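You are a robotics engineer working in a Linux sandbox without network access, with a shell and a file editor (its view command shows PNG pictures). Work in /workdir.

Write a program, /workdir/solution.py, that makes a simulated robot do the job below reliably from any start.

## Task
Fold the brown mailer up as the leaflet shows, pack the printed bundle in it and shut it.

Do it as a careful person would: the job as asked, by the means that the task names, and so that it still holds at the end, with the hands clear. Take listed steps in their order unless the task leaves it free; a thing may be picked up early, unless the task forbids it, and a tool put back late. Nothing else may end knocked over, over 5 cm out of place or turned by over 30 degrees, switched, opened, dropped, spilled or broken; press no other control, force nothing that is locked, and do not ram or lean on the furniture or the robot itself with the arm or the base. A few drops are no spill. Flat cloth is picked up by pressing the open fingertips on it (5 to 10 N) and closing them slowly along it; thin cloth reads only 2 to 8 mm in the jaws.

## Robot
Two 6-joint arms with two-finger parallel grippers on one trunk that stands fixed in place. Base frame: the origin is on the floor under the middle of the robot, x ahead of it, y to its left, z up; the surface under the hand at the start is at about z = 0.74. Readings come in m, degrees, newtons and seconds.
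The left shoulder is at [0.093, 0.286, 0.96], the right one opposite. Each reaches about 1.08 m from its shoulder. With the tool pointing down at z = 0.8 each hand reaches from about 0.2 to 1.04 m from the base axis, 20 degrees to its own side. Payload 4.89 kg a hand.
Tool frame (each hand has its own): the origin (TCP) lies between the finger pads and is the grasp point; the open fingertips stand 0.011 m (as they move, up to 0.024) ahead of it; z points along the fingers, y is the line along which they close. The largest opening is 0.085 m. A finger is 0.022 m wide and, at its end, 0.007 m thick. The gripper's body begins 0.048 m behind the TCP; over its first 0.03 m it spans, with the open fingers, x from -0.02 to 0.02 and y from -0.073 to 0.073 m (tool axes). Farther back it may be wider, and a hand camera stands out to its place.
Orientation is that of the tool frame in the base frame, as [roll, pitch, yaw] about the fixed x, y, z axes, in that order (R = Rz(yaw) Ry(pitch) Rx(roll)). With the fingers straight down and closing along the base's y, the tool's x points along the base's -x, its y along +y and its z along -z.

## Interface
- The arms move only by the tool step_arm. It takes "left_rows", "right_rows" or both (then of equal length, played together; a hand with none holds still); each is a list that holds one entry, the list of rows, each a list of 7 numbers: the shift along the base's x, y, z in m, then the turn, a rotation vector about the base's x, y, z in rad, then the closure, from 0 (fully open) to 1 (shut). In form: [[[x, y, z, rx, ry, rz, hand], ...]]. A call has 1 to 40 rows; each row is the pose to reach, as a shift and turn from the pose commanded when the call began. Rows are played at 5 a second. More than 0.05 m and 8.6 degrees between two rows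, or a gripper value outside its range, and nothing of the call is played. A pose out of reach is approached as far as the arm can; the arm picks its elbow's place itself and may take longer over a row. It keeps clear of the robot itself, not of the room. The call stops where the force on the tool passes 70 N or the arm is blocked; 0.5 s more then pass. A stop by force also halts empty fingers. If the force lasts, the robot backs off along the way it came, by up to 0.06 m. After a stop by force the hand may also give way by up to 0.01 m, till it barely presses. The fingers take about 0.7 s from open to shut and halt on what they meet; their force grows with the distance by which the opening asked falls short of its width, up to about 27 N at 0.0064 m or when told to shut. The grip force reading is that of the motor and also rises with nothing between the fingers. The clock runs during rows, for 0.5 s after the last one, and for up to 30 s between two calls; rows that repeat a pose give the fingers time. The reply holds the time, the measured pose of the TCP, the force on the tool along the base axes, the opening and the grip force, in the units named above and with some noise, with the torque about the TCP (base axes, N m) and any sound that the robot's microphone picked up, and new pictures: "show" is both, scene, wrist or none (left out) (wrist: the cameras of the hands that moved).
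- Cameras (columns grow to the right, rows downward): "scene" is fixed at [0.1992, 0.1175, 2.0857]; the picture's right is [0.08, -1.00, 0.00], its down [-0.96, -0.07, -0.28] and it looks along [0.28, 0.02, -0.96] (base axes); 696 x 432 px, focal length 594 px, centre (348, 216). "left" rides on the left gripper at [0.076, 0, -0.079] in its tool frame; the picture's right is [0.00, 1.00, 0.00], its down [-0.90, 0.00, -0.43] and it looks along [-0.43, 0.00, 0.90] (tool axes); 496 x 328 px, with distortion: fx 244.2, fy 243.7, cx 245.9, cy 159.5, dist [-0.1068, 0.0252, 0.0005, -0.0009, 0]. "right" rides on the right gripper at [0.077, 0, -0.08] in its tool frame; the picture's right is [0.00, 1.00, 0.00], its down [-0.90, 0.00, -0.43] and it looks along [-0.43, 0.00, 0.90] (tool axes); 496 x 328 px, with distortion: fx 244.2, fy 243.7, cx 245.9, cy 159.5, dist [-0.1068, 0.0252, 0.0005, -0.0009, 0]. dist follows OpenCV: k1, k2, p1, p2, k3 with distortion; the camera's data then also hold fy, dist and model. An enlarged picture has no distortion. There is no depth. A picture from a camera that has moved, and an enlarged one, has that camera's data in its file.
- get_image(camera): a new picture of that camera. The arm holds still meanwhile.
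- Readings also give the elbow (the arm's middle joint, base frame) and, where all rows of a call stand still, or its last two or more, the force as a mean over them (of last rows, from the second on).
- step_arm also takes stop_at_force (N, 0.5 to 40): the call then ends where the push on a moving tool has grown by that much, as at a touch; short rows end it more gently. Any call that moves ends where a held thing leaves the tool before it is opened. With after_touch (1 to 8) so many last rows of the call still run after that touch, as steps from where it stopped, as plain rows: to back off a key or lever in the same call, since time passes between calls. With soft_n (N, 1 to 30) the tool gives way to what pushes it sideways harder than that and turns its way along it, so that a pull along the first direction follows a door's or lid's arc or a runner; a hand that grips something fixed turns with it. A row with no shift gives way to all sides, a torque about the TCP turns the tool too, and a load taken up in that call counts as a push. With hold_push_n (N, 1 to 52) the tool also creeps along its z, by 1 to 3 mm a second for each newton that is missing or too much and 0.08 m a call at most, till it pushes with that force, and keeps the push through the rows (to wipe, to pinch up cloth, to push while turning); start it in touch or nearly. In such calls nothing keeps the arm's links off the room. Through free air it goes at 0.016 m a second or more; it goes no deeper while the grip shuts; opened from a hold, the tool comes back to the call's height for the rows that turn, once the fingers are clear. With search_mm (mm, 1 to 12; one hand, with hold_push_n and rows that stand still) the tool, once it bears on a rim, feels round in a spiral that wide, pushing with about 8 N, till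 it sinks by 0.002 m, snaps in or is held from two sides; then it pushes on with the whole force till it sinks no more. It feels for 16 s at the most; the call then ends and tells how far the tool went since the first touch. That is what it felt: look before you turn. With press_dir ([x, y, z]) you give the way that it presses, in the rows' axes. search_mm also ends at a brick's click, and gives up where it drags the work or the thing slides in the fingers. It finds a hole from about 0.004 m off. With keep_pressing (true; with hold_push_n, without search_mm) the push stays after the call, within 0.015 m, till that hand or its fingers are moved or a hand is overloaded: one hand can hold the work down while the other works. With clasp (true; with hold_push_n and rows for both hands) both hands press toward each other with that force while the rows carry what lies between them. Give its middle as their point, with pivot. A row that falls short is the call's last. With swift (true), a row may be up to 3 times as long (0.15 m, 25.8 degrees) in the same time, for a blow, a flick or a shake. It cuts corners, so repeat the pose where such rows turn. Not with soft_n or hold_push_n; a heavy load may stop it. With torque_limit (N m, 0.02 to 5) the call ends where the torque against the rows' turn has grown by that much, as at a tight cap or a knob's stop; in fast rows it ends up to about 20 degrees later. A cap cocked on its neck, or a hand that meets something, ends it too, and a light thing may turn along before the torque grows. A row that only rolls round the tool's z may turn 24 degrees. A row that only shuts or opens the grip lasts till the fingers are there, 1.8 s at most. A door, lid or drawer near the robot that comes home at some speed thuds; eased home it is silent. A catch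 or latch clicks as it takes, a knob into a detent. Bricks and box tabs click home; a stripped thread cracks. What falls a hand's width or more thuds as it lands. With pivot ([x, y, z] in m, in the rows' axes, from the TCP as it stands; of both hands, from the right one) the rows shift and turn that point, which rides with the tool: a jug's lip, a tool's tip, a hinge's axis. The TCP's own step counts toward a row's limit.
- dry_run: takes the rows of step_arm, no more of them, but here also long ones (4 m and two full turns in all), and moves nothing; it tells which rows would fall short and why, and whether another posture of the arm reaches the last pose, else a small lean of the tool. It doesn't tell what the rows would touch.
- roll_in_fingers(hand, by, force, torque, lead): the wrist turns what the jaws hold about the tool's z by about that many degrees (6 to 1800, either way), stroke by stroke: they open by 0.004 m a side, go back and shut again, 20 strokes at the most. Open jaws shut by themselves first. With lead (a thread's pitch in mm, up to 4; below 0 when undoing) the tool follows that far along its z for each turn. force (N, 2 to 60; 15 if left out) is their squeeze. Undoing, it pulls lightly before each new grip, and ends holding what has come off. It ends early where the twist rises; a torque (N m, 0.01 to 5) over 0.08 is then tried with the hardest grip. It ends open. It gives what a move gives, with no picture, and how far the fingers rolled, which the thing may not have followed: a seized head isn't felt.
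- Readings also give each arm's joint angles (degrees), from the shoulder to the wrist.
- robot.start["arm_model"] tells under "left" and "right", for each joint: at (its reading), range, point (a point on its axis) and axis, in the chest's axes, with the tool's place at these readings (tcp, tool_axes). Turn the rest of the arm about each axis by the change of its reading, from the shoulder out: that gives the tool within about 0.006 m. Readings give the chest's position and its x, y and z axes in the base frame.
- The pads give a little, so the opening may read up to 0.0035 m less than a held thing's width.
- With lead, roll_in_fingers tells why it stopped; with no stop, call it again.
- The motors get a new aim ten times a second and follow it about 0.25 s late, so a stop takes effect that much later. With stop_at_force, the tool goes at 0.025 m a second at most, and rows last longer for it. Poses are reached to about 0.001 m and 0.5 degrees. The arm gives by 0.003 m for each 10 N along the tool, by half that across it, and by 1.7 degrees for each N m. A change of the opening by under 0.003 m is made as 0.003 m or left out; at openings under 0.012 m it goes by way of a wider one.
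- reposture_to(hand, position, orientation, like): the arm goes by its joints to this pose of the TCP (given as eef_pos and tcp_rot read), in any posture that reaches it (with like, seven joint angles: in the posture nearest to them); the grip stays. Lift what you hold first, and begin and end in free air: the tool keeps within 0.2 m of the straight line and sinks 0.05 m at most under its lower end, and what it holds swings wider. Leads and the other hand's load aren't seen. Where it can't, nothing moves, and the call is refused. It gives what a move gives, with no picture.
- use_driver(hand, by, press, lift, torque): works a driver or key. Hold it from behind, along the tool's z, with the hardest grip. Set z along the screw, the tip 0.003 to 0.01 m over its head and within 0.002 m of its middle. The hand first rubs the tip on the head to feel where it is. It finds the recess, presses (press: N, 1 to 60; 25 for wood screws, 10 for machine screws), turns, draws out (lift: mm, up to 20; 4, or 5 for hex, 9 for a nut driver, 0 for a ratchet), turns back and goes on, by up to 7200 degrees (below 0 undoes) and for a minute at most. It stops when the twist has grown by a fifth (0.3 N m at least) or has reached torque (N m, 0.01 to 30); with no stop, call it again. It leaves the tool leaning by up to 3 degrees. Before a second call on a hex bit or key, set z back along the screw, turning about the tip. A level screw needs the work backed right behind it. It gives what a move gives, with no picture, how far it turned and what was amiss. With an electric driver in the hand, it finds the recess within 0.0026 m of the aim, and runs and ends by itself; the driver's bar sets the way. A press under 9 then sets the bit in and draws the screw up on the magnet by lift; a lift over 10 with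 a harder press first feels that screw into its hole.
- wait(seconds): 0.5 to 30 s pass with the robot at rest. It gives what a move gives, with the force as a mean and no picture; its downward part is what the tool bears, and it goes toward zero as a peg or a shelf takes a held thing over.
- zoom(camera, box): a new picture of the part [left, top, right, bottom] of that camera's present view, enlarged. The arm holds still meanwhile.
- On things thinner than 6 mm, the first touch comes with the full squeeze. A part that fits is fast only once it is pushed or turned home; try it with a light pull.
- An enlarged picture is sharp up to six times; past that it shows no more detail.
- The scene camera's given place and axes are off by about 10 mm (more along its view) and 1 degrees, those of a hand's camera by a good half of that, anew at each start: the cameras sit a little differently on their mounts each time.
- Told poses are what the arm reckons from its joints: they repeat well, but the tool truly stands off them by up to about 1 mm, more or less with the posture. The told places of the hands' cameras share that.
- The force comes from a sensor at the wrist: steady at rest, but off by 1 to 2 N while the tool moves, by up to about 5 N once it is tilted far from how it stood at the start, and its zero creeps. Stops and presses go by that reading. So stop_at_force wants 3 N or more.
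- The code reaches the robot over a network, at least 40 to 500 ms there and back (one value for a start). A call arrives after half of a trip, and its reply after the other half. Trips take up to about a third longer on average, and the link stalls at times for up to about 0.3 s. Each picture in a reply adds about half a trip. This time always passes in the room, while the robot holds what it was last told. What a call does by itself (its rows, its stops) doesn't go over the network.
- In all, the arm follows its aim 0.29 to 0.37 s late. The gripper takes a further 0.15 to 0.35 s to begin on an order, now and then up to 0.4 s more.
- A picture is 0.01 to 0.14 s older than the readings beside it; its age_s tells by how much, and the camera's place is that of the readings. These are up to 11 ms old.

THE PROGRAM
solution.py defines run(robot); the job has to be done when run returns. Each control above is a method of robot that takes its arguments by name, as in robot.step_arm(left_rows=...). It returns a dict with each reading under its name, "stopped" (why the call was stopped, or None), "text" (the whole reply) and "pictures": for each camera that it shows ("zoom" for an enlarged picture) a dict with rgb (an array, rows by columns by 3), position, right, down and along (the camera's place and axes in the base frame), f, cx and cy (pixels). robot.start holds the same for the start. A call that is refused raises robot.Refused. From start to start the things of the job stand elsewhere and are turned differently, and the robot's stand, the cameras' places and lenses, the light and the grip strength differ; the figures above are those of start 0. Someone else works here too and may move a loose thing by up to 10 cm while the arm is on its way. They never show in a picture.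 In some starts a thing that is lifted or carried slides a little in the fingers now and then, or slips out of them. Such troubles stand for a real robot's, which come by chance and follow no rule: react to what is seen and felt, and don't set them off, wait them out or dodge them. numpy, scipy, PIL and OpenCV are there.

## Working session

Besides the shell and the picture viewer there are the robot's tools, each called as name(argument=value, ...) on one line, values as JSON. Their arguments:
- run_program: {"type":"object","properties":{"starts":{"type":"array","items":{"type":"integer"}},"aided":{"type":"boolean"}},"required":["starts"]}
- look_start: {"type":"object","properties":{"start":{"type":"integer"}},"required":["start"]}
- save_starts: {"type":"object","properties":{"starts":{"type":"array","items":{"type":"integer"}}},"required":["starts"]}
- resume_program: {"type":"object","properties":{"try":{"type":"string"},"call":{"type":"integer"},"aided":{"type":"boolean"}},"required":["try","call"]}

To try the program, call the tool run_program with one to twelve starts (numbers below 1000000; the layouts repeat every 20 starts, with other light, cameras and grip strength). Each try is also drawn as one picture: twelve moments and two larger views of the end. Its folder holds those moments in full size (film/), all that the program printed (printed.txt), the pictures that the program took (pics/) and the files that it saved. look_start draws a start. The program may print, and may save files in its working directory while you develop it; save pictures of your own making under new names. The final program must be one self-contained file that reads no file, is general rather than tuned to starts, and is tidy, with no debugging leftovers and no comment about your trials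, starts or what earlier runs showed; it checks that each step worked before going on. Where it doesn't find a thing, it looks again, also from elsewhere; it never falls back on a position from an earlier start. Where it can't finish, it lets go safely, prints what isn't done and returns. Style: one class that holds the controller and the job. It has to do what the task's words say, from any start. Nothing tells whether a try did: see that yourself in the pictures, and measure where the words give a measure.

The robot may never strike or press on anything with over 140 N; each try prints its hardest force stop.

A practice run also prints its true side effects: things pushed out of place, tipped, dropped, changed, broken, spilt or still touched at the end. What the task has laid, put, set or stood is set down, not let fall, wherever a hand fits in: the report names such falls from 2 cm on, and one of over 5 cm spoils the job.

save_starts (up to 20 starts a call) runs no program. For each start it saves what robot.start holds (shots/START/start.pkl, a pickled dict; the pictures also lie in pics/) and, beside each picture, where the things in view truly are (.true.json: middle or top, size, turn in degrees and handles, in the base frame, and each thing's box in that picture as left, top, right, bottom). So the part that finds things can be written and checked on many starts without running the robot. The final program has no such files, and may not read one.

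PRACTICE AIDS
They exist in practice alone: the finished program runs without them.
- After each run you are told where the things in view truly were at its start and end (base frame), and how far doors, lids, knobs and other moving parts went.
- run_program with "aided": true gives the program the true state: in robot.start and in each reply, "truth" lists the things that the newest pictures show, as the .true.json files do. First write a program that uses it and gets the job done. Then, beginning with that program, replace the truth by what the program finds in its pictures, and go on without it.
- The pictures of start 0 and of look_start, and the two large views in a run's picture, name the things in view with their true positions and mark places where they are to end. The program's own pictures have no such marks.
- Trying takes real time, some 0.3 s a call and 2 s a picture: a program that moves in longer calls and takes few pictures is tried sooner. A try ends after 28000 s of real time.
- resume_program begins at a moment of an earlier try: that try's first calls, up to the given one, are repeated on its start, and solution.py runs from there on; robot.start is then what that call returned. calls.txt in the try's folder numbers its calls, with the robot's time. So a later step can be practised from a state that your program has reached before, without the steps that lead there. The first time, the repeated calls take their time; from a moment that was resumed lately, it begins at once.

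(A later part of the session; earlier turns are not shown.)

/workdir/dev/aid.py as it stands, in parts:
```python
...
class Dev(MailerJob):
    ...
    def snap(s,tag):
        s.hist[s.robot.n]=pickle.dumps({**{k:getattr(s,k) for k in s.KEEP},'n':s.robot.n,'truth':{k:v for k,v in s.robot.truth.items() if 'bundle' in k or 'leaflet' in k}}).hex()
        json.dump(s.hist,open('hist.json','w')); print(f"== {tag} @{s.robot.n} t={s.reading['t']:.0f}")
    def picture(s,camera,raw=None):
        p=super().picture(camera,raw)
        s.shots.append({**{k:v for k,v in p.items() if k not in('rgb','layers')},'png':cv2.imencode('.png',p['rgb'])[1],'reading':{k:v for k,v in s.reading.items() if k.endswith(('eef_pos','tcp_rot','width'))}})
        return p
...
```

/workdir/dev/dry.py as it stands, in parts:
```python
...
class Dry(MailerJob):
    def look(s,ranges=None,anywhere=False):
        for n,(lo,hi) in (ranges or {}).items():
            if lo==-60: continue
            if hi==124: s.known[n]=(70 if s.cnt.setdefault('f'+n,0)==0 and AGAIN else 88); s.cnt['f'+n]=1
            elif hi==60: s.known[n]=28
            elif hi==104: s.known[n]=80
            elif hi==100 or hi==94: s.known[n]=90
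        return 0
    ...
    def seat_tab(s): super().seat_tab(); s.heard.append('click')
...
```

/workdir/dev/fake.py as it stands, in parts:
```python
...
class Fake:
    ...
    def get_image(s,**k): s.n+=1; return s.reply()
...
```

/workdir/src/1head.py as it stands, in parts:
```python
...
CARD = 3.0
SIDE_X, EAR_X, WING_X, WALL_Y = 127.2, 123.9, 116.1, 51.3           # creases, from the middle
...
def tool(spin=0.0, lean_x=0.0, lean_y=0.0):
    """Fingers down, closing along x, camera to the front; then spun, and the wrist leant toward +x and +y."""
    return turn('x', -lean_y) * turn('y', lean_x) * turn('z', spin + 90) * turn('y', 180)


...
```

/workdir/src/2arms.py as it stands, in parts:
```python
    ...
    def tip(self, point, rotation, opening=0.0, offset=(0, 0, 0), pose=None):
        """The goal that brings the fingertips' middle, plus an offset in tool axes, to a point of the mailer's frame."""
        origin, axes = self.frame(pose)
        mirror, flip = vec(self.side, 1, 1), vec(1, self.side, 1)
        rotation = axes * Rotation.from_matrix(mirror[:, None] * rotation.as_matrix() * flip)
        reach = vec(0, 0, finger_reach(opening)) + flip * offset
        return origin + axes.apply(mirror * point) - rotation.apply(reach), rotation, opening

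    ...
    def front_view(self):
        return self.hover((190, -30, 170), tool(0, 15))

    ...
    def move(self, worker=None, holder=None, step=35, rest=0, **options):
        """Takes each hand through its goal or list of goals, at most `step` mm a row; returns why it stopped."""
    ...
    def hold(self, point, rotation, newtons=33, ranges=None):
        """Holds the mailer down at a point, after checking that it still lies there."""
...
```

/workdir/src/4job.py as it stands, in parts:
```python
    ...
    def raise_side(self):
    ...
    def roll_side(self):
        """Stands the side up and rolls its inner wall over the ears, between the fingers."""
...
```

```bash
cd /workdir && cat dev/aid.py dev/e1.py dev/e2.py dev/build.sh dev/off.py dev/pics.py; ls; ls runs 2>/dev/null | tail
```

```text
# ======== development harness: logs pictures and the truth, may steer by the truth ========
import pickle, json, time, traceback
np.set_printoptions(precision=1, suppress=True, linewidth=170)
def short(n): return ''.join(w[0] for w in n.split()).upper()
class Spy:
    "counts calls and gathers the truth"
    def __init__(s, robot):
        s._r=robot; s.start=robot.start; s.Refused=robot.Refused; s.n=0; s.truth={}; s.fresh={}; s.take(robot.start)
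    def take(s,r):
        t=r.get('truth')
        if t:
            t=t['things'] if isinstance(t,dict) else t
            t={x['name'].replace('brown mailer ',''):x for x in t}; s.truth.update(t); s.fresh.update(t); s.last=list(t)
    def __getattr__(s,k):
        f=getattr(s._r,k)
        def g(**kw):
            r=f(**kw); s.n+=1; s.take(r)
            for l in r.get('text','').splitlines():
                if 'left the tool' not in l and not re.match(r'(t:|taken|chest|stopped: None|stops so|truth|(left|right)_|(left|right) joints allow)',l) and 'times as' not in l: print(f'   *[{s.n}]',l[:190].replace('; the commanded pose is now the measured one',''))
            return r
        return g
def true_pose(T):
    A=[];B=[]
    if 'brown mailer' in T: A.append((0,0)); B.append(T['brown mailer']['centre'][:2])
    for n,q in {'left outer wall':(-127.2,0),'right outer wall':(127.2,0),'back wall':(0,51.3),'front wall':(0,-51.3)}.items():
        if n in T: A.append(q); B.append(T[n]['pivot'][:2])
    if len(A)<3: return None if 'brown mailer' not in T else vec(*T['brown mailer']['centre'][:2],T['brown mailer']['yaw']/1000)*1000
    A=np.array(A);B=np.array(B)*1000; a=A-A.mean(0); b=B-B.mean(0)
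    yaw=np.degrees(np.arctan2((a[:,0]*b[:,1]-a[:,1]*b[:,0]).sum(),(a*b).sum()))
    return vec(*(B.mean(0)-turn('z',yaw).apply([*A.mean(0),0])[:2]),yaw)
class Dev(MailerJob):
    STEER=False; EXTRA=False; at=0; KEEP=('at','known','aim','side','holding','bundle','board','limits')
    def __init__(s,robot):
        s.shots=[]; s.log=[]; s.hist={}
        super().__init__(Spy(robot))
        if STATE:
            st=pickle.loads(bytes.fromhex(STATE)); s.robot.n=st.pop('n'); s.robot.truth={**st.pop('truth'),**s.robot.truth}; s.__dict__.update(st)
    def snap(s,tag):
        s.hist[s.robot.n]=pickle.dumps({**{k:getattr(s,k) for k in s.KEEP},'n':s.robot.n,'truth':{k:v for k,v in s.robot.truth.items() if 'bundle' in k or 'leaflet' in k}}).hex()
        json.dump(s.hist,open('hist.json','w')); print(f"== {tag} @{s.robot.n} t={s.reading['t']:.0f}")
    def picture(s,camera,raw=None):
        p=super().picture(camera,raw)
        s.shots.append({**{k:v for k,v in p.items() if k not in('rgb','layers')},'png':cv2.imencode('.png',p['rgb'])[1],'reading':{k:v for k,v in s.reading.items() if k.endswith(('eef_pos','tcp_rot','width'))}})
        return p
    def record(s,tag,before,**kw):
        s.log.append(dict(tag=tag,n=s.robot.n,shots=s.shots,before=before,after=dict(s.known),truth=dict(s.robot.truth),fresh=list(s.robot.fresh),side=s.side,holding=s.holding,**kw)); s.shots=[]
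        pickle.dump(s.log[-1],open(f'look{s.robot.n:03d}.pkl','wb'))
    def survey(s):
        before=dict(s.known)
        try: return super().survey()
        finally:
            s.record('survey',before); p=true_pose(s.robot.truth)
            if p is not None: print('survey err',s.pose()-p,'z %.1f'%s.known['z'],*[vec(*(s.known[h,k] for k in range(6))) for h in HANDS])
    def look(s,ranges=None,anywhere=False):
        before=dict(s.known); s.robot.fresh={}; s.shots=[]; start=s.pose(); lost=''
        try: r=super().look(ranges,anywhere)
        except RuntimeError as e:
            if not s.STEER: raise
            lost='LOST '; s.known=dict(before)
        finally:
            if s.EXTRA and ranges and np.linalg.norm(s.aim[s.worker][0]-s.home()[0])<15:
                s.move(s.hover((200,20,200),tool(75,25)),rest=1); s.picture(s.worker); s.move(s.home(),rest=1)
            s.record('look',before,ranges=ranges or {},anywhere=anywhere)
        T=s.robot.fresh; p=true_pose(T); out=''
        if p is not None:
            e=s.pose()-p; e[2]=(e[2]+180)%360-180; e[:2]=turn('z',-p[2]).apply([*e[:2],0])[:2]; bad=lost or np.abs(e*(1,1,2)).max()>3
            if bad or np.abs(e*(1,1,2)).max()>2.2: out+=f'{lost}pose err {e}{"!!"*bool(bad)} '
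            if bad and s.STEER: s.known.update(x=p[0],y=p[1],yaw=p[2])
        for n in NAMES[1:]:
            if n in T:
                d=s.known[n]-T[n]['now']; bad=abs(d)>5 and (n in (ranges or {}) or abs(d)>20)
                if n in (ranges or {}) or bad: out+=f"{short(n)} {s.known[n]:.0f}/{T[n]['now']:.0f}{'!!'*int(bad)} "
                if bad and s.STEER: s.known[n]=T[n]['now']
        if not T: out+=' '.join(f'{short(n)} {s.known[n]:.0f}' for n in ranges or {})
        mv=np.linalg.norm((s.pose()-start)*(1,1,2))
        if mv>6: out+=f' moved {mv:.0f} -> {s.pose()}'
        if out: print(f' @{s.robot.n}',out)
        return mv
    def look_at_bundle(s,heights):
        before=dict(s.known); s.robot.fresh={}; s.shots=[]; b0=s.bundle
        super().look_at_bundle(heights); s.record('bundle',before,heights=heights,b0=b0,b1=s.bundle)
        b=s.robot.fresh.get('printed bundle')
        if b:
            c=vec(*b['centre'])*1000; e=vec(*s.frame()[1].inv().apply([*(s.bundle[:2]-c[:2]),0])[:2],(s.bundle[2]-b['yaw']+90)%180-90,s.bundle[3]-c[2]+720); bad=np.abs(e[:3]).max()>4
            print(f' @{s.robot.n} bundle',vec(*s.bundle_in_frame()),'err',e,'%.2f'%s.bundle[4],'!!'*int(bad))
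            if bad and s.STEER: s.bundle=(c[0],c[1],b['yaw'],c[2]-720,1)
        else: print(f' @{s.robot.n} bundle',vec(*s.bundle_in_frame()),s.bundle[3],'%.2f'%s.bundle[4])
    def fold(s,name,push,*a,**k):
        def p(top,dwell): print(f' {short(name)} to {top:.0f}+{dwell}s'); return push(top,dwell)
        return super().fold(name,p,*a,**k)
    V=None
    def move(s,*a,**k):
        r=super().move(*a,**k)
        if s.V:
            T=s.robot.truth; p=true_pose({k:T[k] for k in s.robot.last}); inv=s.frame()[1].inv(); m=vec(s.side,1,1)
            f=lambda h:' '.join('%.0f'%v for v in inv.apply(s.reading[h+'_contact_force'])*m)
            print(f'  {s.robot.n}',s.tip_now(s.worker),'w%.1f'%s.opening(s.worker),f'W[{f(s.worker)}] H[{f(s.holder)}]',*[f"{short(n)} {T[n]['now']:.1f}" for n in NAMES[1:] if n in s.robot.last and short(n) in s.V.split()],'' if p is None else vec(*(inv.apply([*(p-s.pose())[:2],0])*m)[:2],p[2]-s.known['yaw']))
        return r
def run(robot):
    s=Dev(robot); s.STEER=True; s.at=getattr(s,'at',0)
    try:
        for k,(n,st) in list(enumerate(s.steps()))[s.at:]:
            st(); s.at=k+1; s.snap(n)
    except Exception as e:
        print('FAIL',s.robot.n,repr(e)[:200],[f.name for f in traceback.extract_tb(e.__traceback__)][2:]); [robot.get_image(camera=c) for c in CAMERAS]
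def run(robot):
    s=Dev(robot); s.STEER=True; self=s; s.side=1; s.look(); s.V='BW L TF LLW'
    a=s.aim['left']; b=s.touch((-10,0,88),tool(0,-22))
    for k in (.3,.5,.6,.7,.8,.9,1):
        s.move(holder=s.between(a,b,k),rest=1); print('    ',s.tip_now('left'),s.measured('left')[0]-s.aim['left'][0],s.reading['left_ft_torque'],s.reading['left_joint angles'])
    robot.get_image(camera='scene')
#!/bin/bash
# build.sh            final file
# build.sh eX.py [run call]   with the harness and the experiment's run()
cd /workdir; cat src/1head.py src/2arms.py src/3eyes.py src/4job.py > solution.py
if [ -n "$1" ]; then
  if [ -n "$2" ]; then python3 -c "
import json,glob
print('STATE=',repr(json.load(open(glob.glob('runs/$2*/hist.json')[0]))['$3']))" >> solution.py; else echo "STATE=None" >> solution.py; fi
  cat dev/aid.py dev/$1 >> solution.py
fi
python3 -m py_compile solution.py
"offline helpers: load logged looks, draw the model"
import sys,pickle,glob,time,types,os
src=''.join(open(f'/workdir/src/{n}.py').read() for n in ('1head','2arms','3eyes','4job'))+'\nSTATE=None\n'+open('/workdir/dev/aid.py').read()
exec(compile(src,'sol','exec'),globals())
class R0: Refused=Exception; start=pickle.load(open('/workdir/shots/4/start.pkl','rb'))
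def job():
    return MailerJob(R0())
def pics(s,L):
    out=[]
    for p in L['shots']:
        s.reading=p['reading']; out.append(MailerJob.picture(s,p['camera'],{**p,'rgb':cv2.imdecode(p['png'],1)}))
    return out
def looks(run): return [pickle.load(open(f,'rb')) for f in sorted(glob.glob(f'/workdir/runs/{run}/look*.pkl'))]
def uv(s,p,P):
    h,w=p['rgb'].shape[:2]; g=np.dstack(np.meshgrid(np.arange(w),np.arange(h))).astype('f4')
    return s.read_at({**p,'layers':g},P[None])[0]
def draw(s,p,k=2,mask=True):
    im=p['rgb'][...,::-1].astype(float); im=np.clip(im*min(2,125/im.mean()),0,255).astype('uint8'); im=cv2.resize(im,None,fx=k,fy=k,interpolation=cv2.INTER_CUBIC)
    got=[]; o=s.read_at
    def spy(pic,pts):
        got.append(pts); return o(pic,pts)
    s.read_at=spy; own,mo,ma=s.edges(p,1); del s.read_at
    if len(own):
        line=got[-2]; Q=uv(s,p,line[:,line.shape[1]//2])
        for q,m in zip(Q,ma.max(1)):
            if np.isfinite(q).all(): cv2.circle(im,(int((q[0]+.5)*k),int((q[1]+.5)*k)),1,(0,255,0) if m>.3 else (0,0,255),-1)
    return im
def sheet(ims,cols=2,f='/workdir/dev/a.png'):
    h=max(i.shape[0] for i in ims); w=max(i.shape[1] for i in ims)
    ims=[cv2.copyMakeBorder(i,0,h-i.shape[0],0,w-i.shape[1],0) for i in ims]
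    while len(ims)%cols: ims.append(ims[0]*0)
    cv2.imwrite(f,np.vstack([np.hstack(ims[i:i+cols]) for i in range(0,len(ims),cols)]))
def tpose(L): return true_pose({k:L['truth'][k] for k in L['fresh']})
def tang(L): return {n:L['truth'][n]['now'] for n in NAMES[1:] if n in L['fresh']}
import sys,glob,cv2,numpy as np,os
# usage: pics.py [run] pattern [cols] [scale] [first] [count]
runs=sorted(glob.glob('/workdir/runs/*'),key=os.path.getmtime)
a=sys.argv[1:]
d=runs[-1] if a[0]=='-' else glob.glob(f'/workdir/runs/{a[0]}*')[0]
fs=sorted([f for p in a[1].split(',') for f in glob.glob(f'{d}/{p}.png') if not os.path.basename(f).startswith('000_')])
cols=int(a[2]) if len(a)>2 else 2; sc=float(a[3]) if len(a)>3 else 1
if len(a)>4: fs=fs[int(a[4]):]
if len(a)>5: fs=fs[:int(a[5])]
W,H=int(696*sc),int(432*sc); ims=[]
for f in fs:
    im=cv2.imread(f); k=min(W/im.shape[1],H/im.shape[0]); im=cv2.resize(im,None,fx=k,fy=k,interpolation=cv2.INTER_AREA)[:H,:W]
    g=min(2.0,125/max(im.mean(),1)); im=np.clip(im*g,0,255).astype('uint8')
    t=np.zeros((H,W,3),'uint8'); t[:im.shape[0],:im.shape[1]]=im
    cv2.putText(t,os.path.basename(f)[:-4],(4,14),0,.45,(0,255,255),1); ims.append(t)
while len(ims)%cols: ims.append(np.zeros((H,W,3),'uint8'))
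cv2.imwrite('/workdir/dev/a.png',np.vstack([np.hstack(ims[i:i+cols]) for i in range(0,len(ims),cols)]))
print(d,len(fs))
__pycache__
dev
pics
runs
shots
solution.py
src
start0
048_start12
049_start0
049_start12
050_start12
051_start12
052_start12
053_start12
054_start0
054_start19
055_start0
```

```bash
cd /workdir && cat > dev/e2.py <<'E'
def run(robot):
    s=Dev(robot); s.STEER=True; self=s; s.side=1
    s.hold((-10, -4, CARD), tool(0, -22, -10))
    s.raise_side(); s.move(s.front_view(), rest=1); s.look({'right outer wall': (0, 60), 'right wall top': (-4, 40)}); s.snap('raised')
    s.V='ROW RWT RIW RFE RBE FW BW'
    mv=s.move
    def slow(worker=None,holder=None,**k):
        if isinstance(worker,list):
            for g in worker: mv(g,holder,**k); robot.get_image(camera='right') if 0 else None
        else: mv(worker,holder,**k)
    s.move=slow
    robot.get_image(camera='left')
    s.roll_side(); s.snap('rolled')
    robot.get_image(camera='left'); robot.get_image(camera='right')
    s.seat_tab()
    robot.get_image(camera='left'); robot.get_image(camera='right')
E
dev/build.sh e2.py 055_start0 194
```

```text
(no output)
```

resume_program(try="055_start0", call=194, aided=true)

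```text
start 0: the program crashed; ended at 517 s after 41 calls; force stops 1, the hardest at 70 N; side effects: pk box is still touched; pk box right side is still touched; pk box right inner is still touched; picture: runs/056_start0/film.png
truly, at the start (base frame, m): brown mailer middle [0.491, 0.186, 0.741], turned -111.0 degrees; printed bundle middle [0.544, -0.158, 0.766], turned 76.0 degrees; brown mailer inside top [0.495, 0.185, 0.743], turned -111.0 degrees; bundle board middle [0.544, -0.158, 0.743], turned -14.0 degrees; brown mailer right lid wing middle [0.586, 0.004, 0.741], turned to 0.0 degrees (shut 90.0, open 0.0); brown mailer right back ear middle [0.509, 0.022, 0.741], turned to 0.0 degrees (shut 90.0, open 0.0); brown mailer right inner wall middle [0.413, -0.012, 0.741], turned to 0.0 degrees (shut 90.0, open 0.0); brown mailer right wall top middle [0.424, 0.015, 0.741], turned to 0.0 degrees (shut 90.0, open 0.0); brown mailer right outer wall middle [0.435, 0.043, 0.741], turned to -0.0 degrees (shut 90.0, open 0.0); brown mailer left front ear middle [0.473, 0.35, 0.741], turned to -0.0 degrees (shut 90.0, open 0.0); brown mailer left wall top middle [0.558, 0.357, 0.741], turned to 0.0 degrees (shut 90.0, open 0.0); brown mailer left inner wall middle [0.569, 0.384, 0.741], turned to 0.0 degrees (shut 90.0, open 0.0); brown mailer left outer wall middle [0.547, 0.33, 0.741], turned to -0.0 degrees (shut 90.0, open 0.0); brown mailer left back ear middle [0.616, 0.294, 0.741], turned to 0.0 degrees (shut 90.0, open 0.0); brown mailer lid middle [0.635, 0.13, 0.741], turned to -0.0 degrees (shut 90.0, open 0.0); brown mailer right front ear middle [0.366, 0.078, 0.741], turned to -0.0 degrees (shut 90.0, open 0.0)
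truly, at the end (base frame, m): brown mailer middle [0.475, 0.288, 0.741], turned -90.0 degrees; printed bundle middle [0.544, -0.158, 0.766], turned 76.0 degrees; brown mailer inside top [0.479, 0.288, 0.743], turned -90.0 degrees; brown mailer right inner wall middle [0.476, 0.176, 0.771], turned to 74.9 degrees (shut 90.0, open 0.0); brown mailer right outer wall middle [0.476, 0.161, 0.768], turned to 89.2 degrees (shut 90.0, open 0.0); brown mailer right wall top middle [0.476, 0.164, 0.795], turned to 86.2 degrees (shut 90.0, open 0.0); brown mailer right front ear middle [0.446, 0.164, 0.767], turned to 89.4 degrees (shut 90.0, open 0.0); brown mailer back wall middle [0.527, 0.289, 0.768], turned to 88.8 degrees (shut 90.0, open 0.0); brown mailer front wall middle [0.422, 0.288, 0.768], turned to 88.4 degrees (shut 90.0, open 0.0); brown mailer lid middle [0.527, 0.289, 0.844], turned to 1.1 degrees (shut 90.0, open 0.0); brown mailer right lid wing middle [0.528, 0.154, 0.845], turned to 1.2 degrees (shut 90.0, open 0.0); brown mailer left inner wall middle [0.474, 0.409, 0.768], turned to 84.5 degrees (shut 90.0, open 0.0); brown mailer left lid wing middle [0.526, 0.424, 0.845], turned to 0.7 degrees (shut 90.0, open 0.0); brown mailer tuck flap middle [0.527, 0.289, 0.917], turned to 1.2 degrees (shut 90.0, open 0.0); bundle board middle [0.544, -0.158, 0.743], turned -14.0 degrees; mailer leaflet middle [0.879, 0.208, 0.873], turned -102.0 degrees
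truly, parts that move: brown mailer right lid wing turns from 90 (shut) to 0 (open) degrees: 0 at the start, 0 to 1.3 on the way, 1.2 at the end; brown mailer right back ear turns from 90 (shut) to 0 (open) degrees: 0 at the start, 0 to 90.1 on the way, 89.3 at the end; brown mailer right inner wall turns from 90 (shut) to 0 (open) degrees: 0 at the start, -17 to 77.8 on the way, 74.9 at the end; brown mailer right wall top turns from 90 (shut) to 0 (open) degrees: 0 at the start, -13.2 to 99.3 on the way, 86.2 at the end; brown mailer right outer wall turns from 90 (shut) to 0 (open) degrees: -0 at the start, -0 to 90.5 on the way, 89.2 at the end; brown mailer left front ear turns from 90 (shut) to 0 (open) degrees: -0 at the start, -0 to 89.4 on the way, 89.4 at the end; brown mailer left wall top turns from 90 (shut) to 0 (open) degrees: 0 at the start, 0 to 94.8 on the way, 94.7 at the end; brown mailer left inner wall turns from 90 (shut) to 0 (open) degrees: 0 at the start, -0.3 to 109.8 on the way, 84.5 at the end
[1 1 -1] H[-3 -5 32] FW 88.3 BW 88.8 RFE 91.0 RBE 88.6 ROW 81.0 RWT 4.4 RIW 0.7 [ 0.7  0.1 -0.1]
  223 [133.8 -12.   88.8] w19.6 W[2 0 1] H[-3 -5 32] FW 88.4 BW 88.8 RFE 91.0 RBE 90.1 ROW 90.5 RWT 12.6 RIW 10.5 [ 0.7  0.3 -0.1]
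  224 [126.6 -11.7  84.1] w35.2 W[1 -0 0] H[-3 -5 32] FW 88.4 BW 88.8 RFE 91.0 RBE 90.1 ROW 90.5 RWT 29.3 RIW 13.6 [ 0.7  0.3 -0.1]
  225 [122.6 -12.1  72.3] w50.0 W[0 2 1] H[-3 -5 32] FW 88.4 BW 88.8 RFE 91.0 RBE 90.1 ROW 90.5 RWT 54.1 RIW 13.2 [ 0.7  0.3 -0.1]
  226 [111.6 -12.1  57. ] w50.4 W[1 0 0] H[-3 -5 32] FW 88.4 BW 88.8 RFE 91.0 RBE 90.1 ROW 90.5 RWT 79.7 RIW 11.4 [ 0.7  0.3 -0.1]
  227 [109.1 -12.1  43.6] w42.4 W[-1 1 1] H[-3 -5 32] FW 88.4 BW 88.8 RFE 91.0 RBE 89.8 ROW 90.3 RWT 98.3 RIW 11.0 [ 0.7  0.3 -0.1]
  228 [110.4 -12.6  35.7] w36.4 W[0 -1 2] H[-3 -4 32] FW 88.4 BW 88.8 RFE 90.8 RBE 89.9 ROW 90.4 RWT 99.3 RIW 24.2 [ 0.7  0.3 -0.1]
  229 [114.3 -11.8  28.6] w28.0 W[2 -1 3] H[-3 -4 32] FW 88.4 BW 88.8 RFE 90.4 RBE 90.0 ROW 90.5 RWT 99.3 RIW 43.1 [ 0.7  0.3 -0.1]
  230 [115.2 -11.9  18.8] w32.0 W[-2 -0 2] H[-3 -4 32] FW 88.4 BW 88.8 RFE 90.0 RBE 89.7 ROW 90.3 RWT 99.1 RIW 50.9 [ 0.7  0.3 -0.1]
  231 [118.1 -11.9  16.4] w26.4 W[-4 1 1] H[-2 -4 32] FW 88.4 BW 88.8 RFE 89.4 RBE 89.4 ROW 89.4 RWT 98.2 RIW 60.5 [ 0.7  0.3 -0.1]
== rolled @231 t=514
   *[232] stopped in row 1 (left hand): the force on the tool passed its limit at 70 N (the readings are from after the stop)
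Traceback (most recent call last):
  File "solution.py", line 1167, in run
    s.seat_tab()
    ~~~~~~~~~~^^
  File "solution.py", line 870, in seat_tab
    self.move(astride(18, 22), step=10)
    ~~~~~~~~~^^^^^^^^^^^^^^^^^^^^^^^^^^
  File "solution.py", line 1162, in slow
    else: mv(worker,holder,**k)
          ~~^^^^^^^^^^^^^^^^^^^
  File "solution.py", line 1147, in move
    r=super().move(*a,**k)
  File "solution.py", line 186, in move
    return self.play(rows + rows[-1:] * rest, **options)
           ~~~~~~~~~^^^^^^^^^^^^^^^^^^^^^^^^^^^^^^^^^^^^
  File "solution.py", line 206, in play
    raise RuntimeError(f'an arm was stopped ({stopped})')
RuntimeError: an arm was stopped (stopped in row 1 (left hand): the force on the tool passed its limit at 70 N (the readings are from after the stop); the commanded pose is now the measured one)
```

```bash
cd /workdir && cat runs/056_start0/printed.txt | cut -c1-200 | head -40; tail -15 runs/056_start0/calls.txt; ls runs/056_start0/pics | tail; python3 dev/pics.py 056 'pics/*' 2 1 | tail -1; ls runs/056_start0/pics/*.png | wc -l
```

```text
 @216 ROW 32/35 RWT 0/-1 
== raised @216 t=490
  217 [268.7 -12.2  83.4] w0.0 W[-1 0 -0] H[-4 -6 33] FW 88.3 BW 88.8 RFE 91.0 RBE 87.9 RWT -1.1 RIW -3.9 [ 0.2  0.1 -0.1]
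  218 [252.8 -12.4  31.3] w0.0 W[0 1 -1] H[-4 -5 32] FW 88.3 BW 88.8 RFE 91.0 RBE 87.9 ROW 35.0 RWT -1.1 RIW -3.9 [ 0.3  0.1 -0.1]
  219 [208.4 -12.2  33.6] w0.0 W[2 1 -1] H[-2 -5 32] FW 88.3 BW 88.8 RFE 91.0 RBE 87.9 ROW 39.1 RWT 0.3 RIW -2.6 [ 0.7  0.1 -0.1]
  220 [197.8 -11.9  50.3] w0.0 W[1 1 -1] H[-3 -5 32] FW 88.3 BW 88.8 RFE 91.0 RBE 87.9 ROW 47.9 RWT 1.6 RIW -1.5 [ 0.7  0.1 -0.1]
  221 [175.5 -12.2  70.7] w0.0 W[1 1 -2] H[-3 -5 32] FW 88.3 BW 88.8 RFE 91.0 RBE 87.9 ROW 63.0 RWT 3.2 RIW -0.1 [ 0.7  0.1 -0.1]
  222 [148.4 -12.2  81.1] w0.0 W[1 1 -1] H[-3 -5 32] FW 88.3 BW 88.8 RFE 91.0 RBE 88.6 ROW 81.0 RWT 4.4 RIW 0.7 [ 0.7  0.1 -0.1]
  223 [133.8 -12.   88.8] w19.6 W[2 0 1] H[-3 -5 32] FW 88.4 BW 88.8 RFE 91.0 RBE 90.1 ROW 90.5 RWT 12.6 RIW 10.5 [ 0.7  0.3 -0.1]
  224 [126.6 -11.7  84.1] w35.2 W[1 -0 0] H[-3 -5 32] FW 88.4 BW 88.8 RFE 91.0 RBE 90.1 ROW 90.5 RWT 29.3 RIW 13.6 [ 0.7  0.3 -0.1]
  225 [122.6 -12.1  72.3] w50.0 W[0 2 1] H[-3 -5 32] FW 88.4 BW 88.8 RFE 91.0 RBE 90.1 ROW 90.5 RWT 54.1 RIW 13.2 [ 0.7  0.3 -0.1]
  226 [111.6 -12.1  57. ] w50.4 W[1 0 0] H[-3 -5 32] FW 88.4 BW 88.8 RFE 91.0 RBE 90.1 ROW 90.5 RWT 79.7 RIW 11.4 [ 0.7  0.3 -0.1]
  227 [109.1 -12.1  43.6] w42.4 W[-1 1 1] H[-3 -5 32] FW 88.4 BW 88.8 RFE 91.0 RBE 89.8 ROW 90.3 RWT 98.3 RIW 11.0 [ 0.7  0.3 -0.1]
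  228 [110.4 -12.6  35.7] w36.4 W[0 -1 2] H[-3 -4 32] FW 88.4 BW 88.8 RFE 90.8 RBE 89.9 ROW 90.4 RWT 99.3 RIW 24.2 [ 0.7  0.3 -0.1]
  229 [114.3 -11.8  28.6] w28.0 W[2 -1 3] H[-3 -4 32] FW 88.4 BW 88.8 RFE 90.4 RBE 90.0 ROW 90.5 RWT 99.3 RIW 43.1 [ 0.7  0.3 -0.1]
  230 [115.2 -11.9  18.8] w32.0 W[-2 -0 2] H[-3 -4 32] FW 88.4 BW 88.8 RFE 90.0 RBE 89.7 ROW 90.3 RWT 99.1 RIW 50.9 [ 0.7  0.3 -0.1]
  231 [118.1 -11.9  16.4] w26.4 W[-4 1 1] H[-2 -4 32] FW 88.4 BW 88.8 RFE 89.4 RBE 89.4 ROW 89.4 RWT 98.2 RIW 60.5 [ 0.7  0.3 -0.1]
== rolled @231 t=514
   *[232] stopped in row 1 (left hand): the force on the tool passed its limit at 70 N (the readings are from after the stop)
Traceback (most recent call last):
  File "solution.py", line 1167, in run
    s.seat_tab()
    ~~~~~~~~~~^^
  File "solution.py", line 870, in seat_tab
    self.move(astride(18, 22), step=10)
    ~~~~~~~~~^^^^^^^^^^^^^^^^^^^^^^^^^^
  File "solution.py", line 1162, in slow
    else: mv(worker,holder,**k)
          ~~^^^^^^^^^^^^^^^^^^^
  File "solution.py", line 1147, in move
    r=super().move(*a,**k)
  File "solution.py", line 186, in move
    return self.play(rows + rows[-1:] * rest, **options)
           ~~~~~~~~~^^^^^^^^^^^^^^^^^^^^^^^^^^^^^^^^^^^^
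  File "solution.py", line 206, in play
    raise RuntimeError(f'an arm was stopped ({stopped})')
221 497.2 s step_arm
222 498.6 s step_arm
223 500.1 s step_arm
224 501.8 s step_arm
225 503.6 s step_arm
226 505.5 s step_arm
227 506.9 s step_arm
228 508.2 s step_arm
229 509.9 s step_arm
230 511.5 s step_arm
231 512.8 s step_arm
232 514.5 s step_arm
233 514.7 s get_image
234 515.1 s get_image
235 516.5 s step_arm
257_left.json
257_left.png
258_right.json
258_right.png
259_left.json
259_left.png
275_left.json
275_left.png
276_right.json
276_right.png
/workdir/runs/056_start0 9
9
```

View /workdir/runs/056_start0/film.png

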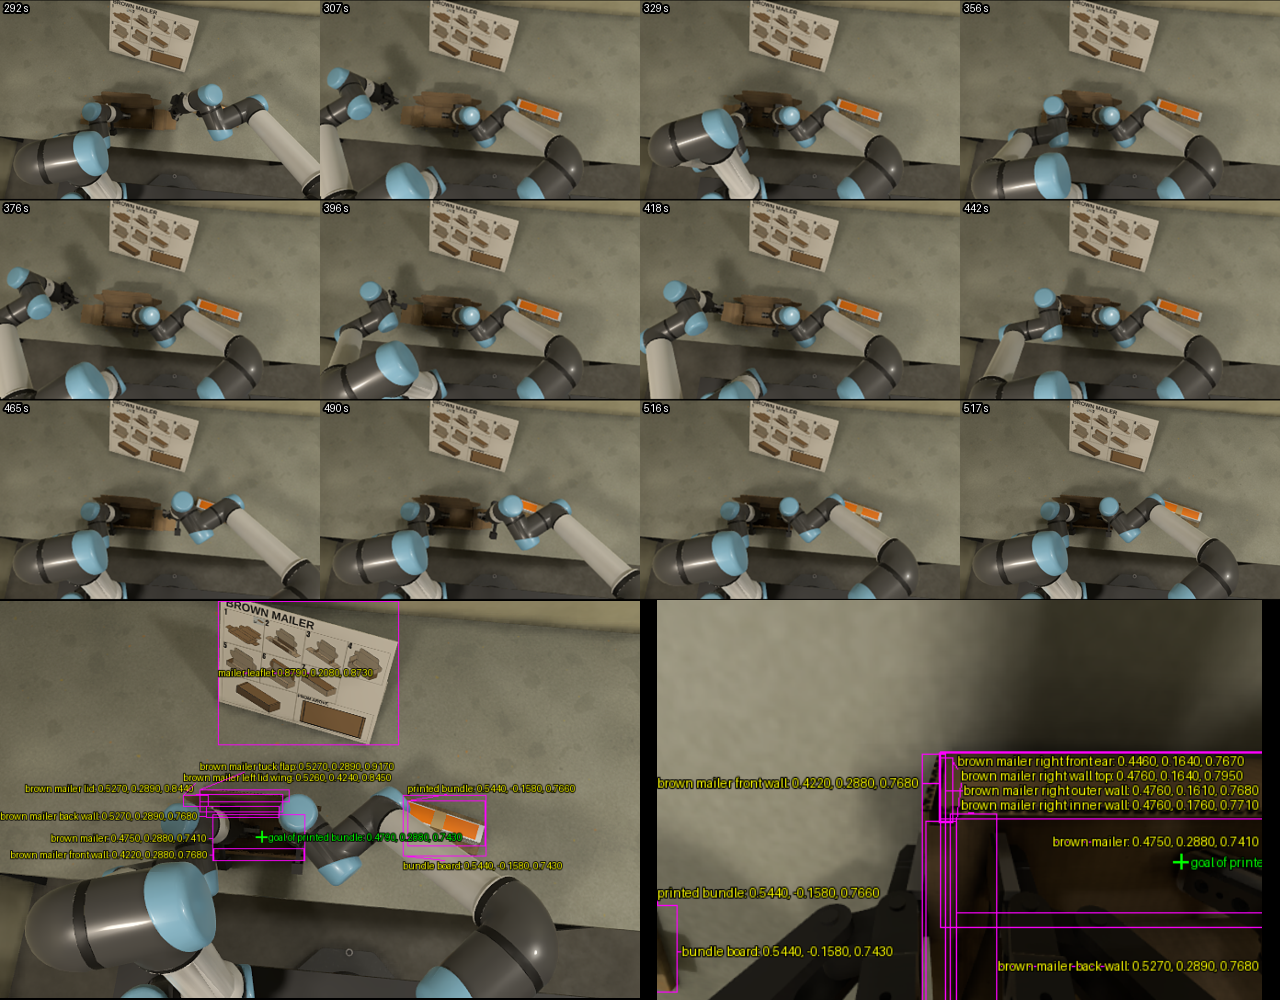

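```bash
cd /workdir && cat > dev/e2.py <<'E'
def run(robot):
    s=Dev(robot); s.STEER=True; self=s; s.side=1
    s.V='ROW RWT RIW'
    s.picture('right'); s.picture('left')
    def astride(height, opening, x=EAR_X):
        return self.tip((x, -12, height), tool(), opening)
    try:
        for h,w,x in ((18.5,24,121.5),(20,24,123.5),(21.5,24,125.5),(23,21,126),(24,17,126),(24,12,125)):
            s.move(astride(h,w,x),rest=1)
        s.move(astride(24,0),rest=3)
        s.move(astride(24,26),rest=3)
        s.move([astride(72, 26), astride(72, 0)], rest=2)
        s.move(astride(46, 0), step=4, rest=1)
        s.move([astride(72, 0), astride(72, 26)], rest=1)
    except Exception as e: print(e)
E
dev/build.sh e2.py 056_start0 231; grep -n "step_arm\|get_image" runs/056_start0/calls.txt | tail -5
```

```text
231:231 512.8 s step_arm
232:232 514.5 s step_arm
233:233 514.7 s get_image
234:234 515.1 s get_image
235:235 516.5 s step_arm
```

resume_program(try="056_start0", call=232, aided=true)

```text
start 0: the program ran to its end; ended at 521 s after 6 calls; force stops 1, the hardest at 70 N; side effects: pk box is still touched; pk box right side is still touched; pk box right inner is still touched; picture: runs/057_start0/film.png
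truly, at the start (base frame, m): brown mailer middle [0.491, 0.186, 0.741], turned -111.0 degrees; printed bundle middle [0.544, -0.158, 0.766], turned 76.0 degrees; brown mailer inside top [0.495, 0.185, 0.743], turned -111.0 degrees; bundle board middle [0.544, -0.158, 0.743], turned -14.0 degrees; brown mailer right lid wing middle [0.586, 0.004, 0.741], turned to 0.0 degrees (shut 90.0, open 0.0); brown mailer right back ear middle [0.509, 0.022, 0.741], turned to 0.0 degrees (shut 90.0, open 0.0); brown mailer right inner wall middle [0.413, -0.012, 0.741], turned to 0.0 degrees (shut 90.0, open 0.0); brown mailer right wall top middle [0.424, 0.015, 0.741], turned to 0.0 degrees (shut 90.0, open 0.0); brown mailer right outer wall middle [0.435, 0.043, 0.741], turned to -0.0 degrees (shut 90.0, open 0.0); brown mailer left front ear middle [0.473, 0.35, 0.741], turned to -0.0 degrees (shut 90.0, open 0.0); brown mailer left wall top middle [0.558, 0.357, 0.741], turned to 0.0 degrees (shut 90.0, open 0.0); brown mailer left inner wall middle [0.569, 0.384, 0.741], turned to 0.0 degrees (shut 90.0, open 0.0); brown mailer left outer wall middle [0.547, 0.33, 0.741], turned to -0.0 degrees (shut 90.0, open 0.0); brown mailer left back ear middle [0.616, 0.294, 0.741], turned to 0.0 degrees (shut 90.0, open 0.0); brown mailer lid middle [0.635, 0.13, 0.741], turned to -0.0 degrees (shut 90.0, open 0.0); brown mailer right front ear middle [0.366, 0.078, 0.741], turned to -0.0 degrees (shut 90.0, open 0.0)
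truly, at the end (base frame, m): brown mailer middle [0.475, 0.287, 0.741], turned -89.0 degrees; printed bundle middle [0.544, -0.158, 0.766], turned 76.0 degrees; brown mailer inside top [0.479, 0.287, 0.743], turned -89.0 degrees; brown mailer right wall top middle [0.476, 0.162, 0.794], turned to 98.0 degrees (shut 90.0, open 0.0); brown mailer right inner wall middle [0.476, 0.175, 0.77], turned to 59.2 degrees (shut 90.0, open 0.0); brown mailer right outer wall middle [0.476, 0.159, 0.768], turned to 88.8 degrees (shut 90.0, open 0.0); brown mailer right front ear middle [0.446, 0.162, 0.767], turned to 89.3 degrees (shut 90.0, open 0.0); brown mailer back wall middle [0.527, 0.287, 0.768], turned to 88.8 degrees (shut 90.0, open 0.0); brown mailer front wall middle [0.423, 0.286, 0.768], turned to 88.4 degrees (shut 90.0, open 0.0); brown mailer right lid wing middle [0.528, 0.152, 0.845], turned to 1.2 degrees (shut 90.0, open 0.0); brown mailer lid middle [0.527, 0.287, 0.844], turned to 1.1 degrees (shut 90.0, open 0.0); brown mailer left inner wall middle [0.474, 0.407, 0.768], turned to 84.5 degrees (shut 90.0, open 0.0); brown mailer left lid wing middle [0.526, 0.422, 0.845], turned to 0.7 degrees (shut 90.0, open 0.0); brown mailer tuck flap middle [0.527, 0.287, 0.917], turned to 1.2 degrees (shut 90.0, open 0.0); bundle board middle [0.544, -0.158, 0.743], turned -14.0 degrees; mailer leaflet middle [0.879, 0.208, 0.873], turned -102.0 degrees
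truly, parts that move: brown mailer right lid wing turns from 90 (shut) to 0 (open) degrees: 0 at the start, 0 to 1.3 on the way, 1.2 at the end; brown mailer right back ear turns from 90 (shut) to 0 (open) degrees: 0 at the start, 0 to 90.1 on the way, 89.4 at the end; brown mailer right inner wall turns from 90 (shut) to 0 (open) degrees: 0 at the start, -17 to 61.9 on the way, 59.2 at the end; brown mailer right wall top turns from 90 (shut) to 0 (open) degrees: 0 at the start, -13.2 to 99.3 on the way, 98 at the end; brown mailer right outer wall turns from 90 (shut) to 0 (open) degrees: -0 at the start, -0 to 90.5 on the way, 88.8 at the end; brown mailer left front ear turns from 90 (shut) to 0 (open) degrees: -0 at the start, -0 to -0 on the way, -0 at the end; brown mailer left wall top turns from 90 (shut) to 0 (open) degrees: 0 at the start, 0 to 94.8 on the way, 94.7 at the end; brown mailer left inner wall turns from 90 (shut) to 0 (open) degrees: 0 at the start, 0 to 84.5 on the way, 84.5 at the end
  235 [119.6 -12.   17.9] w24.4 W[-8 1 -1] H[-2 -6 35] ROW 88.8 RWT 97.9 RIW 61.5 [1.4 0.4 0.2]
  236 [120.8 -12.3  19.4] w25.2 W[-11 0 -2] H[-2 -6 35] ROW 88.8 RWT 97.7 RIW 61.9 [1.4 0.4 0.2]
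   *[237] stopped in row 2 (left hand): the force on the tool passed its limit at 70 N (the readings are from after the stop)
an arm was stopped (stopped in row 2 (left hand): the force on the tool passed its limit at 70 N (the readings are from after the stop); the commanded pose is now the measured one)
```

```bash
cd /workdir && cat > dev/e2.py <<'E'
def run(robot):
    s=Dev(robot); s.STEER=True; self=s; s.side=1
    s.V='ROW RWT RIW'
    s.picture('right'); s.picture('left')
    def astride(height, opening, x=EAR_X):
        return self.tip((x, -12, height), tool(), opening)
    try:
        p,r,o=s.aim['left']; s.move(holder=(p+(0,0,5.5),r,o),rest=1)
        s.move(astride(17,24,120),rest=1)
        s.move(astride(17,0,121),rest=3)
        for h,x in ((17,123.9),(19,123.9),(21,123.9),(23,123.9),(25,123.9),(19,123.9)):
            s.move(astride(h,0,x),rest=2)
        s.move(astride(19,26),rest=3)
        s.move([astride(72, 26), astride(72, 0)], rest=2)
        s.move(astride(46, 0), step=4, rest=1)
        s.move([astride(72, 0), astride(72, 26)], rest=1)
    except Exception as e: print(e)
E
dev/build.sh e2.py 056_start0 231
```

```text
(no output)
```

resume_program(try="056_start0", call=232, aided=true)

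```text
start 0: the program ran to its end; ended at 541 s after 16 calls; force stops 0; side effects: pk box is still touched; picture: runs/058_start0/film.png
truly, at the start (base frame, m): brown mailer middle [0.491, 0.186, 0.741], turned -111.0 degrees; printed bundle middle [0.544, -0.158, 0.766], turned 76.0 degrees; brown mailer inside top [0.495, 0.185, 0.743], turned -111.0 degrees; bundle board middle [0.544, -0.158, 0.743], turned -14.0 degrees; brown mailer right lid wing middle [0.586, 0.004, 0.741], turned to 0.0 degrees (shut 90.0, open 0.0); brown mailer right back ear middle [0.509, 0.022, 0.741], turned to 0.0 degrees (shut 90.0, open 0.0); brown mailer right inner wall middle [0.413, -0.012, 0.741], turned to 0.0 degrees (shut 90.0, open 0.0); brown mailer right wall top middle [0.424, 0.015, 0.741], turned to 0.0 degrees (shut 90.0, open 0.0); brown mailer right outer wall middle [0.435, 0.043, 0.741], turned to -0.0 degrees (shut 90.0, open 0.0); brown mailer left front ear middle [0.473, 0.35, 0.741], turned to -0.0 degrees (shut 90.0, open 0.0); brown mailer left wall top middle [0.558, 0.357, 0.741], turned to 0.0 degrees (shut 90.0, open 0.0); brown mailer left inner wall middle [0.569, 0.384, 0.741], turned to 0.0 degrees (shut 90.0, open 0.0); brown mailer left outer wall middle [0.547, 0.33, 0.741], turned to -0.0 degrees (shut 90.0, open 0.0); brown mailer left back ear middle [0.616, 0.294, 0.741], turned to 0.0 degrees (shut 90.0, open 0.0); brown mailer lid middle [0.635, 0.13, 0.741], turned to -0.0 degrees (shut 90.0, open 0.0); brown mailer right front ear middle [0.366, 0.078, 0.741], turned to -0.0 degrees (shut 90.0, open 0.0)
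truly, at the end (base frame, m): brown mailer middle [0.475, 0.289, 0.741], turned -90.0 degrees; printed bundle middle [0.544, -0.158, 0.766], turned 76.0 degrees; brown mailer inside top [0.479, 0.289, 0.743], turned -90.0 degrees; brown mailer right wall top middle [0.476, 0.165, 0.794], turned to 94.0 degrees (shut 90.0, open 0.0); brown mailer back wall middle [0.527, 0.29, 0.768], turned to 89.2 degrees (shut 90.0, open 0.0); brown mailer front wall middle [0.423, 0.289, 0.768], turned to 89.3 degrees (shut 90.0, open 0.0); brown mailer right lid wing middle [0.527, 0.154, 0.845], turned to 1.2 degrees (shut 90.0, open 0.0); brown mailer right inner wall middle [0.476, 0.169, 0.768], turned to 85.2 degrees (shut 90.0, open 0.0); brown mailer right outer wall middle [0.476, 0.162, 0.768], turned to 89.5 degrees (shut 90.0, open 0.0); brown mailer right front ear middle [0.446, 0.165, 0.767], turned to 89.4 degrees (shut 90.0, open 0.0); brown mailer lid middle [0.527, 0.29, 0.844], turned to 1.1 degrees (shut 90.0, open 0.0); brown mailer left inner wall middle [0.474, 0.41, 0.768], turned to 84.5 degrees (shut 90.0, open 0.0); brown mailer left lid wing middle [0.526, 0.425, 0.845], turned to 0.7 degrees (shut 90.0, open 0.0); brown mailer tuck flap middle [0.526, 0.29, 0.917], turned to 1.2 degrees (shut 90.0, open 0.0); bundle board middle [0.544, -0.158, 0.743], turned -14.0 degrees; mailer leaflet middle [0.879, 0.208, 0.873], turned -102.0 degrees
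truly, parts that move: brown mailer right lid wing turns from 90 (shut) to 0 (open) degrees: 0 at the start, 0 to 1.2 on the way, 1.2 at the end; brown mailer right back ear turns from 90 (shut) to 0 (open) degrees: 0 at the start, 0 to 0 on the way, 0 at the end; brown mailer right inner wall turns from 90 (shut) to 0 (open) degrees: 0 at the start, 0 to 110.3 on the way, 85.2 at the end; brown mailer right wall top turns from 90 (shut) to 0 (open) degrees: 0 at the start, 0 to 98.2 on the way, 94 at the end; brown mailer right outer wall turns from 90 (shut) to 0 (open) degrees: -0 at the start, -0 to 90.5 on the way, 89.5 at the end; brown mailer left front ear turns from 90 (shut) to 0 (open) degrees: -0 at the start, -0 to -0 on the way, -0 at the end; brown mailer left wall top turns from 90 (shut) to 0 (open) degrees: 0 at the start, 0 to 0 on the way, 0 at the end; brown mailer left inner wall turns from 90 (shut) to 0 (open) degrees: 0 at the start, 0 to 84.5 on the way, 84.5 at the end
  234 [118.4 -11.8  16.5] w26.4 W[-4 -0 1] H[-3 -3 18] ROW 89.3 RWT 98.1 RIW 60.8 [ 0.7  0.4 -0.2]
  236 [118.8 -12.3  16.4] w23.6 W[-3 0 -2] H[-3 -3 16] ROW 88.8 RWT 98.1 RIW 61.3 [ 1.7  0.4 -0.2]
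  237 [124.3 -11.7  17.3] w9.2 W[9 -2 4] H[-4 -2 16] ROW 90.4 RWT 70.1 RIW 110.0 [1.2 0.4 0.2]
  238 [124.3 -11.7  17.3] w9.2 W[2 -0 2] H[-4 -3 16] ROW 90.0 RWT 70.3 RIW 109.8 [1.2 0.4 0.2]
  239 [124.4 -11.7  17.3] w9.2 W[1 1 -3] H[-4 -3 16] ROW 90.0 RWT 70.3 RIW 109.8 [1.2 0.4 0.2]
  240 [124.4 -11.7  17.3] w9.2 W[1 3 -7] H[-4 -3 16] ROW 90.0 RWT 70.3 RIW 109.8 [1.2 0.4 0.2]
  241 [124.6 -11.9  17.9] w9.2 W[1 2 -10] H[-3 -3 18] ROW 90.0 RWT 70.1 RIW 110.0 [1.2 0.4 0.2]
  242 [124.8 -12.2  19.9] w9.2 W[1 3 -12] H[-3 -4 20] ROW 90.0 RWT 69.8 RIW 110.3 [ 1.4  0.3 -0.1]
  243 [125.  -12.   17.2] w9.2 W[4 1 -6] H[-4 -3 17] ROW 90.1 RWT 70.1 RIW 110.0 [1.4 0.4 0.2]
  244 [123.9 -12.2  19.1] w26.4 W[-0 1 -1] H[-4 -3 17] ROW 89.7 RWT 75.5 RIW 103.5 [1.4 0.4 0.2]
  245 [124.2 -12.3  71.8] w0.0 W[-0 1 -1] H[-4 -2 17] ROW 89.6 RWT 76.2 RIW 102.8 [1.4 0.4 0.2]
   *[246] heard: click
  246 [122.3 -12.1  55.7] w0.0 W[1 -4 19] H[-4 -2 16] ROW 90.5 RWT 94.0 RIW 85.2 [1.4 0.4 0.2]
  247 [123.8 -11.7  71.5] w26.0 W[-0 1 -0] H[-3 -2 17] ROW 89.5 RWT 94.0 RIW 85.2 [1.4 0.4 0.2]
```

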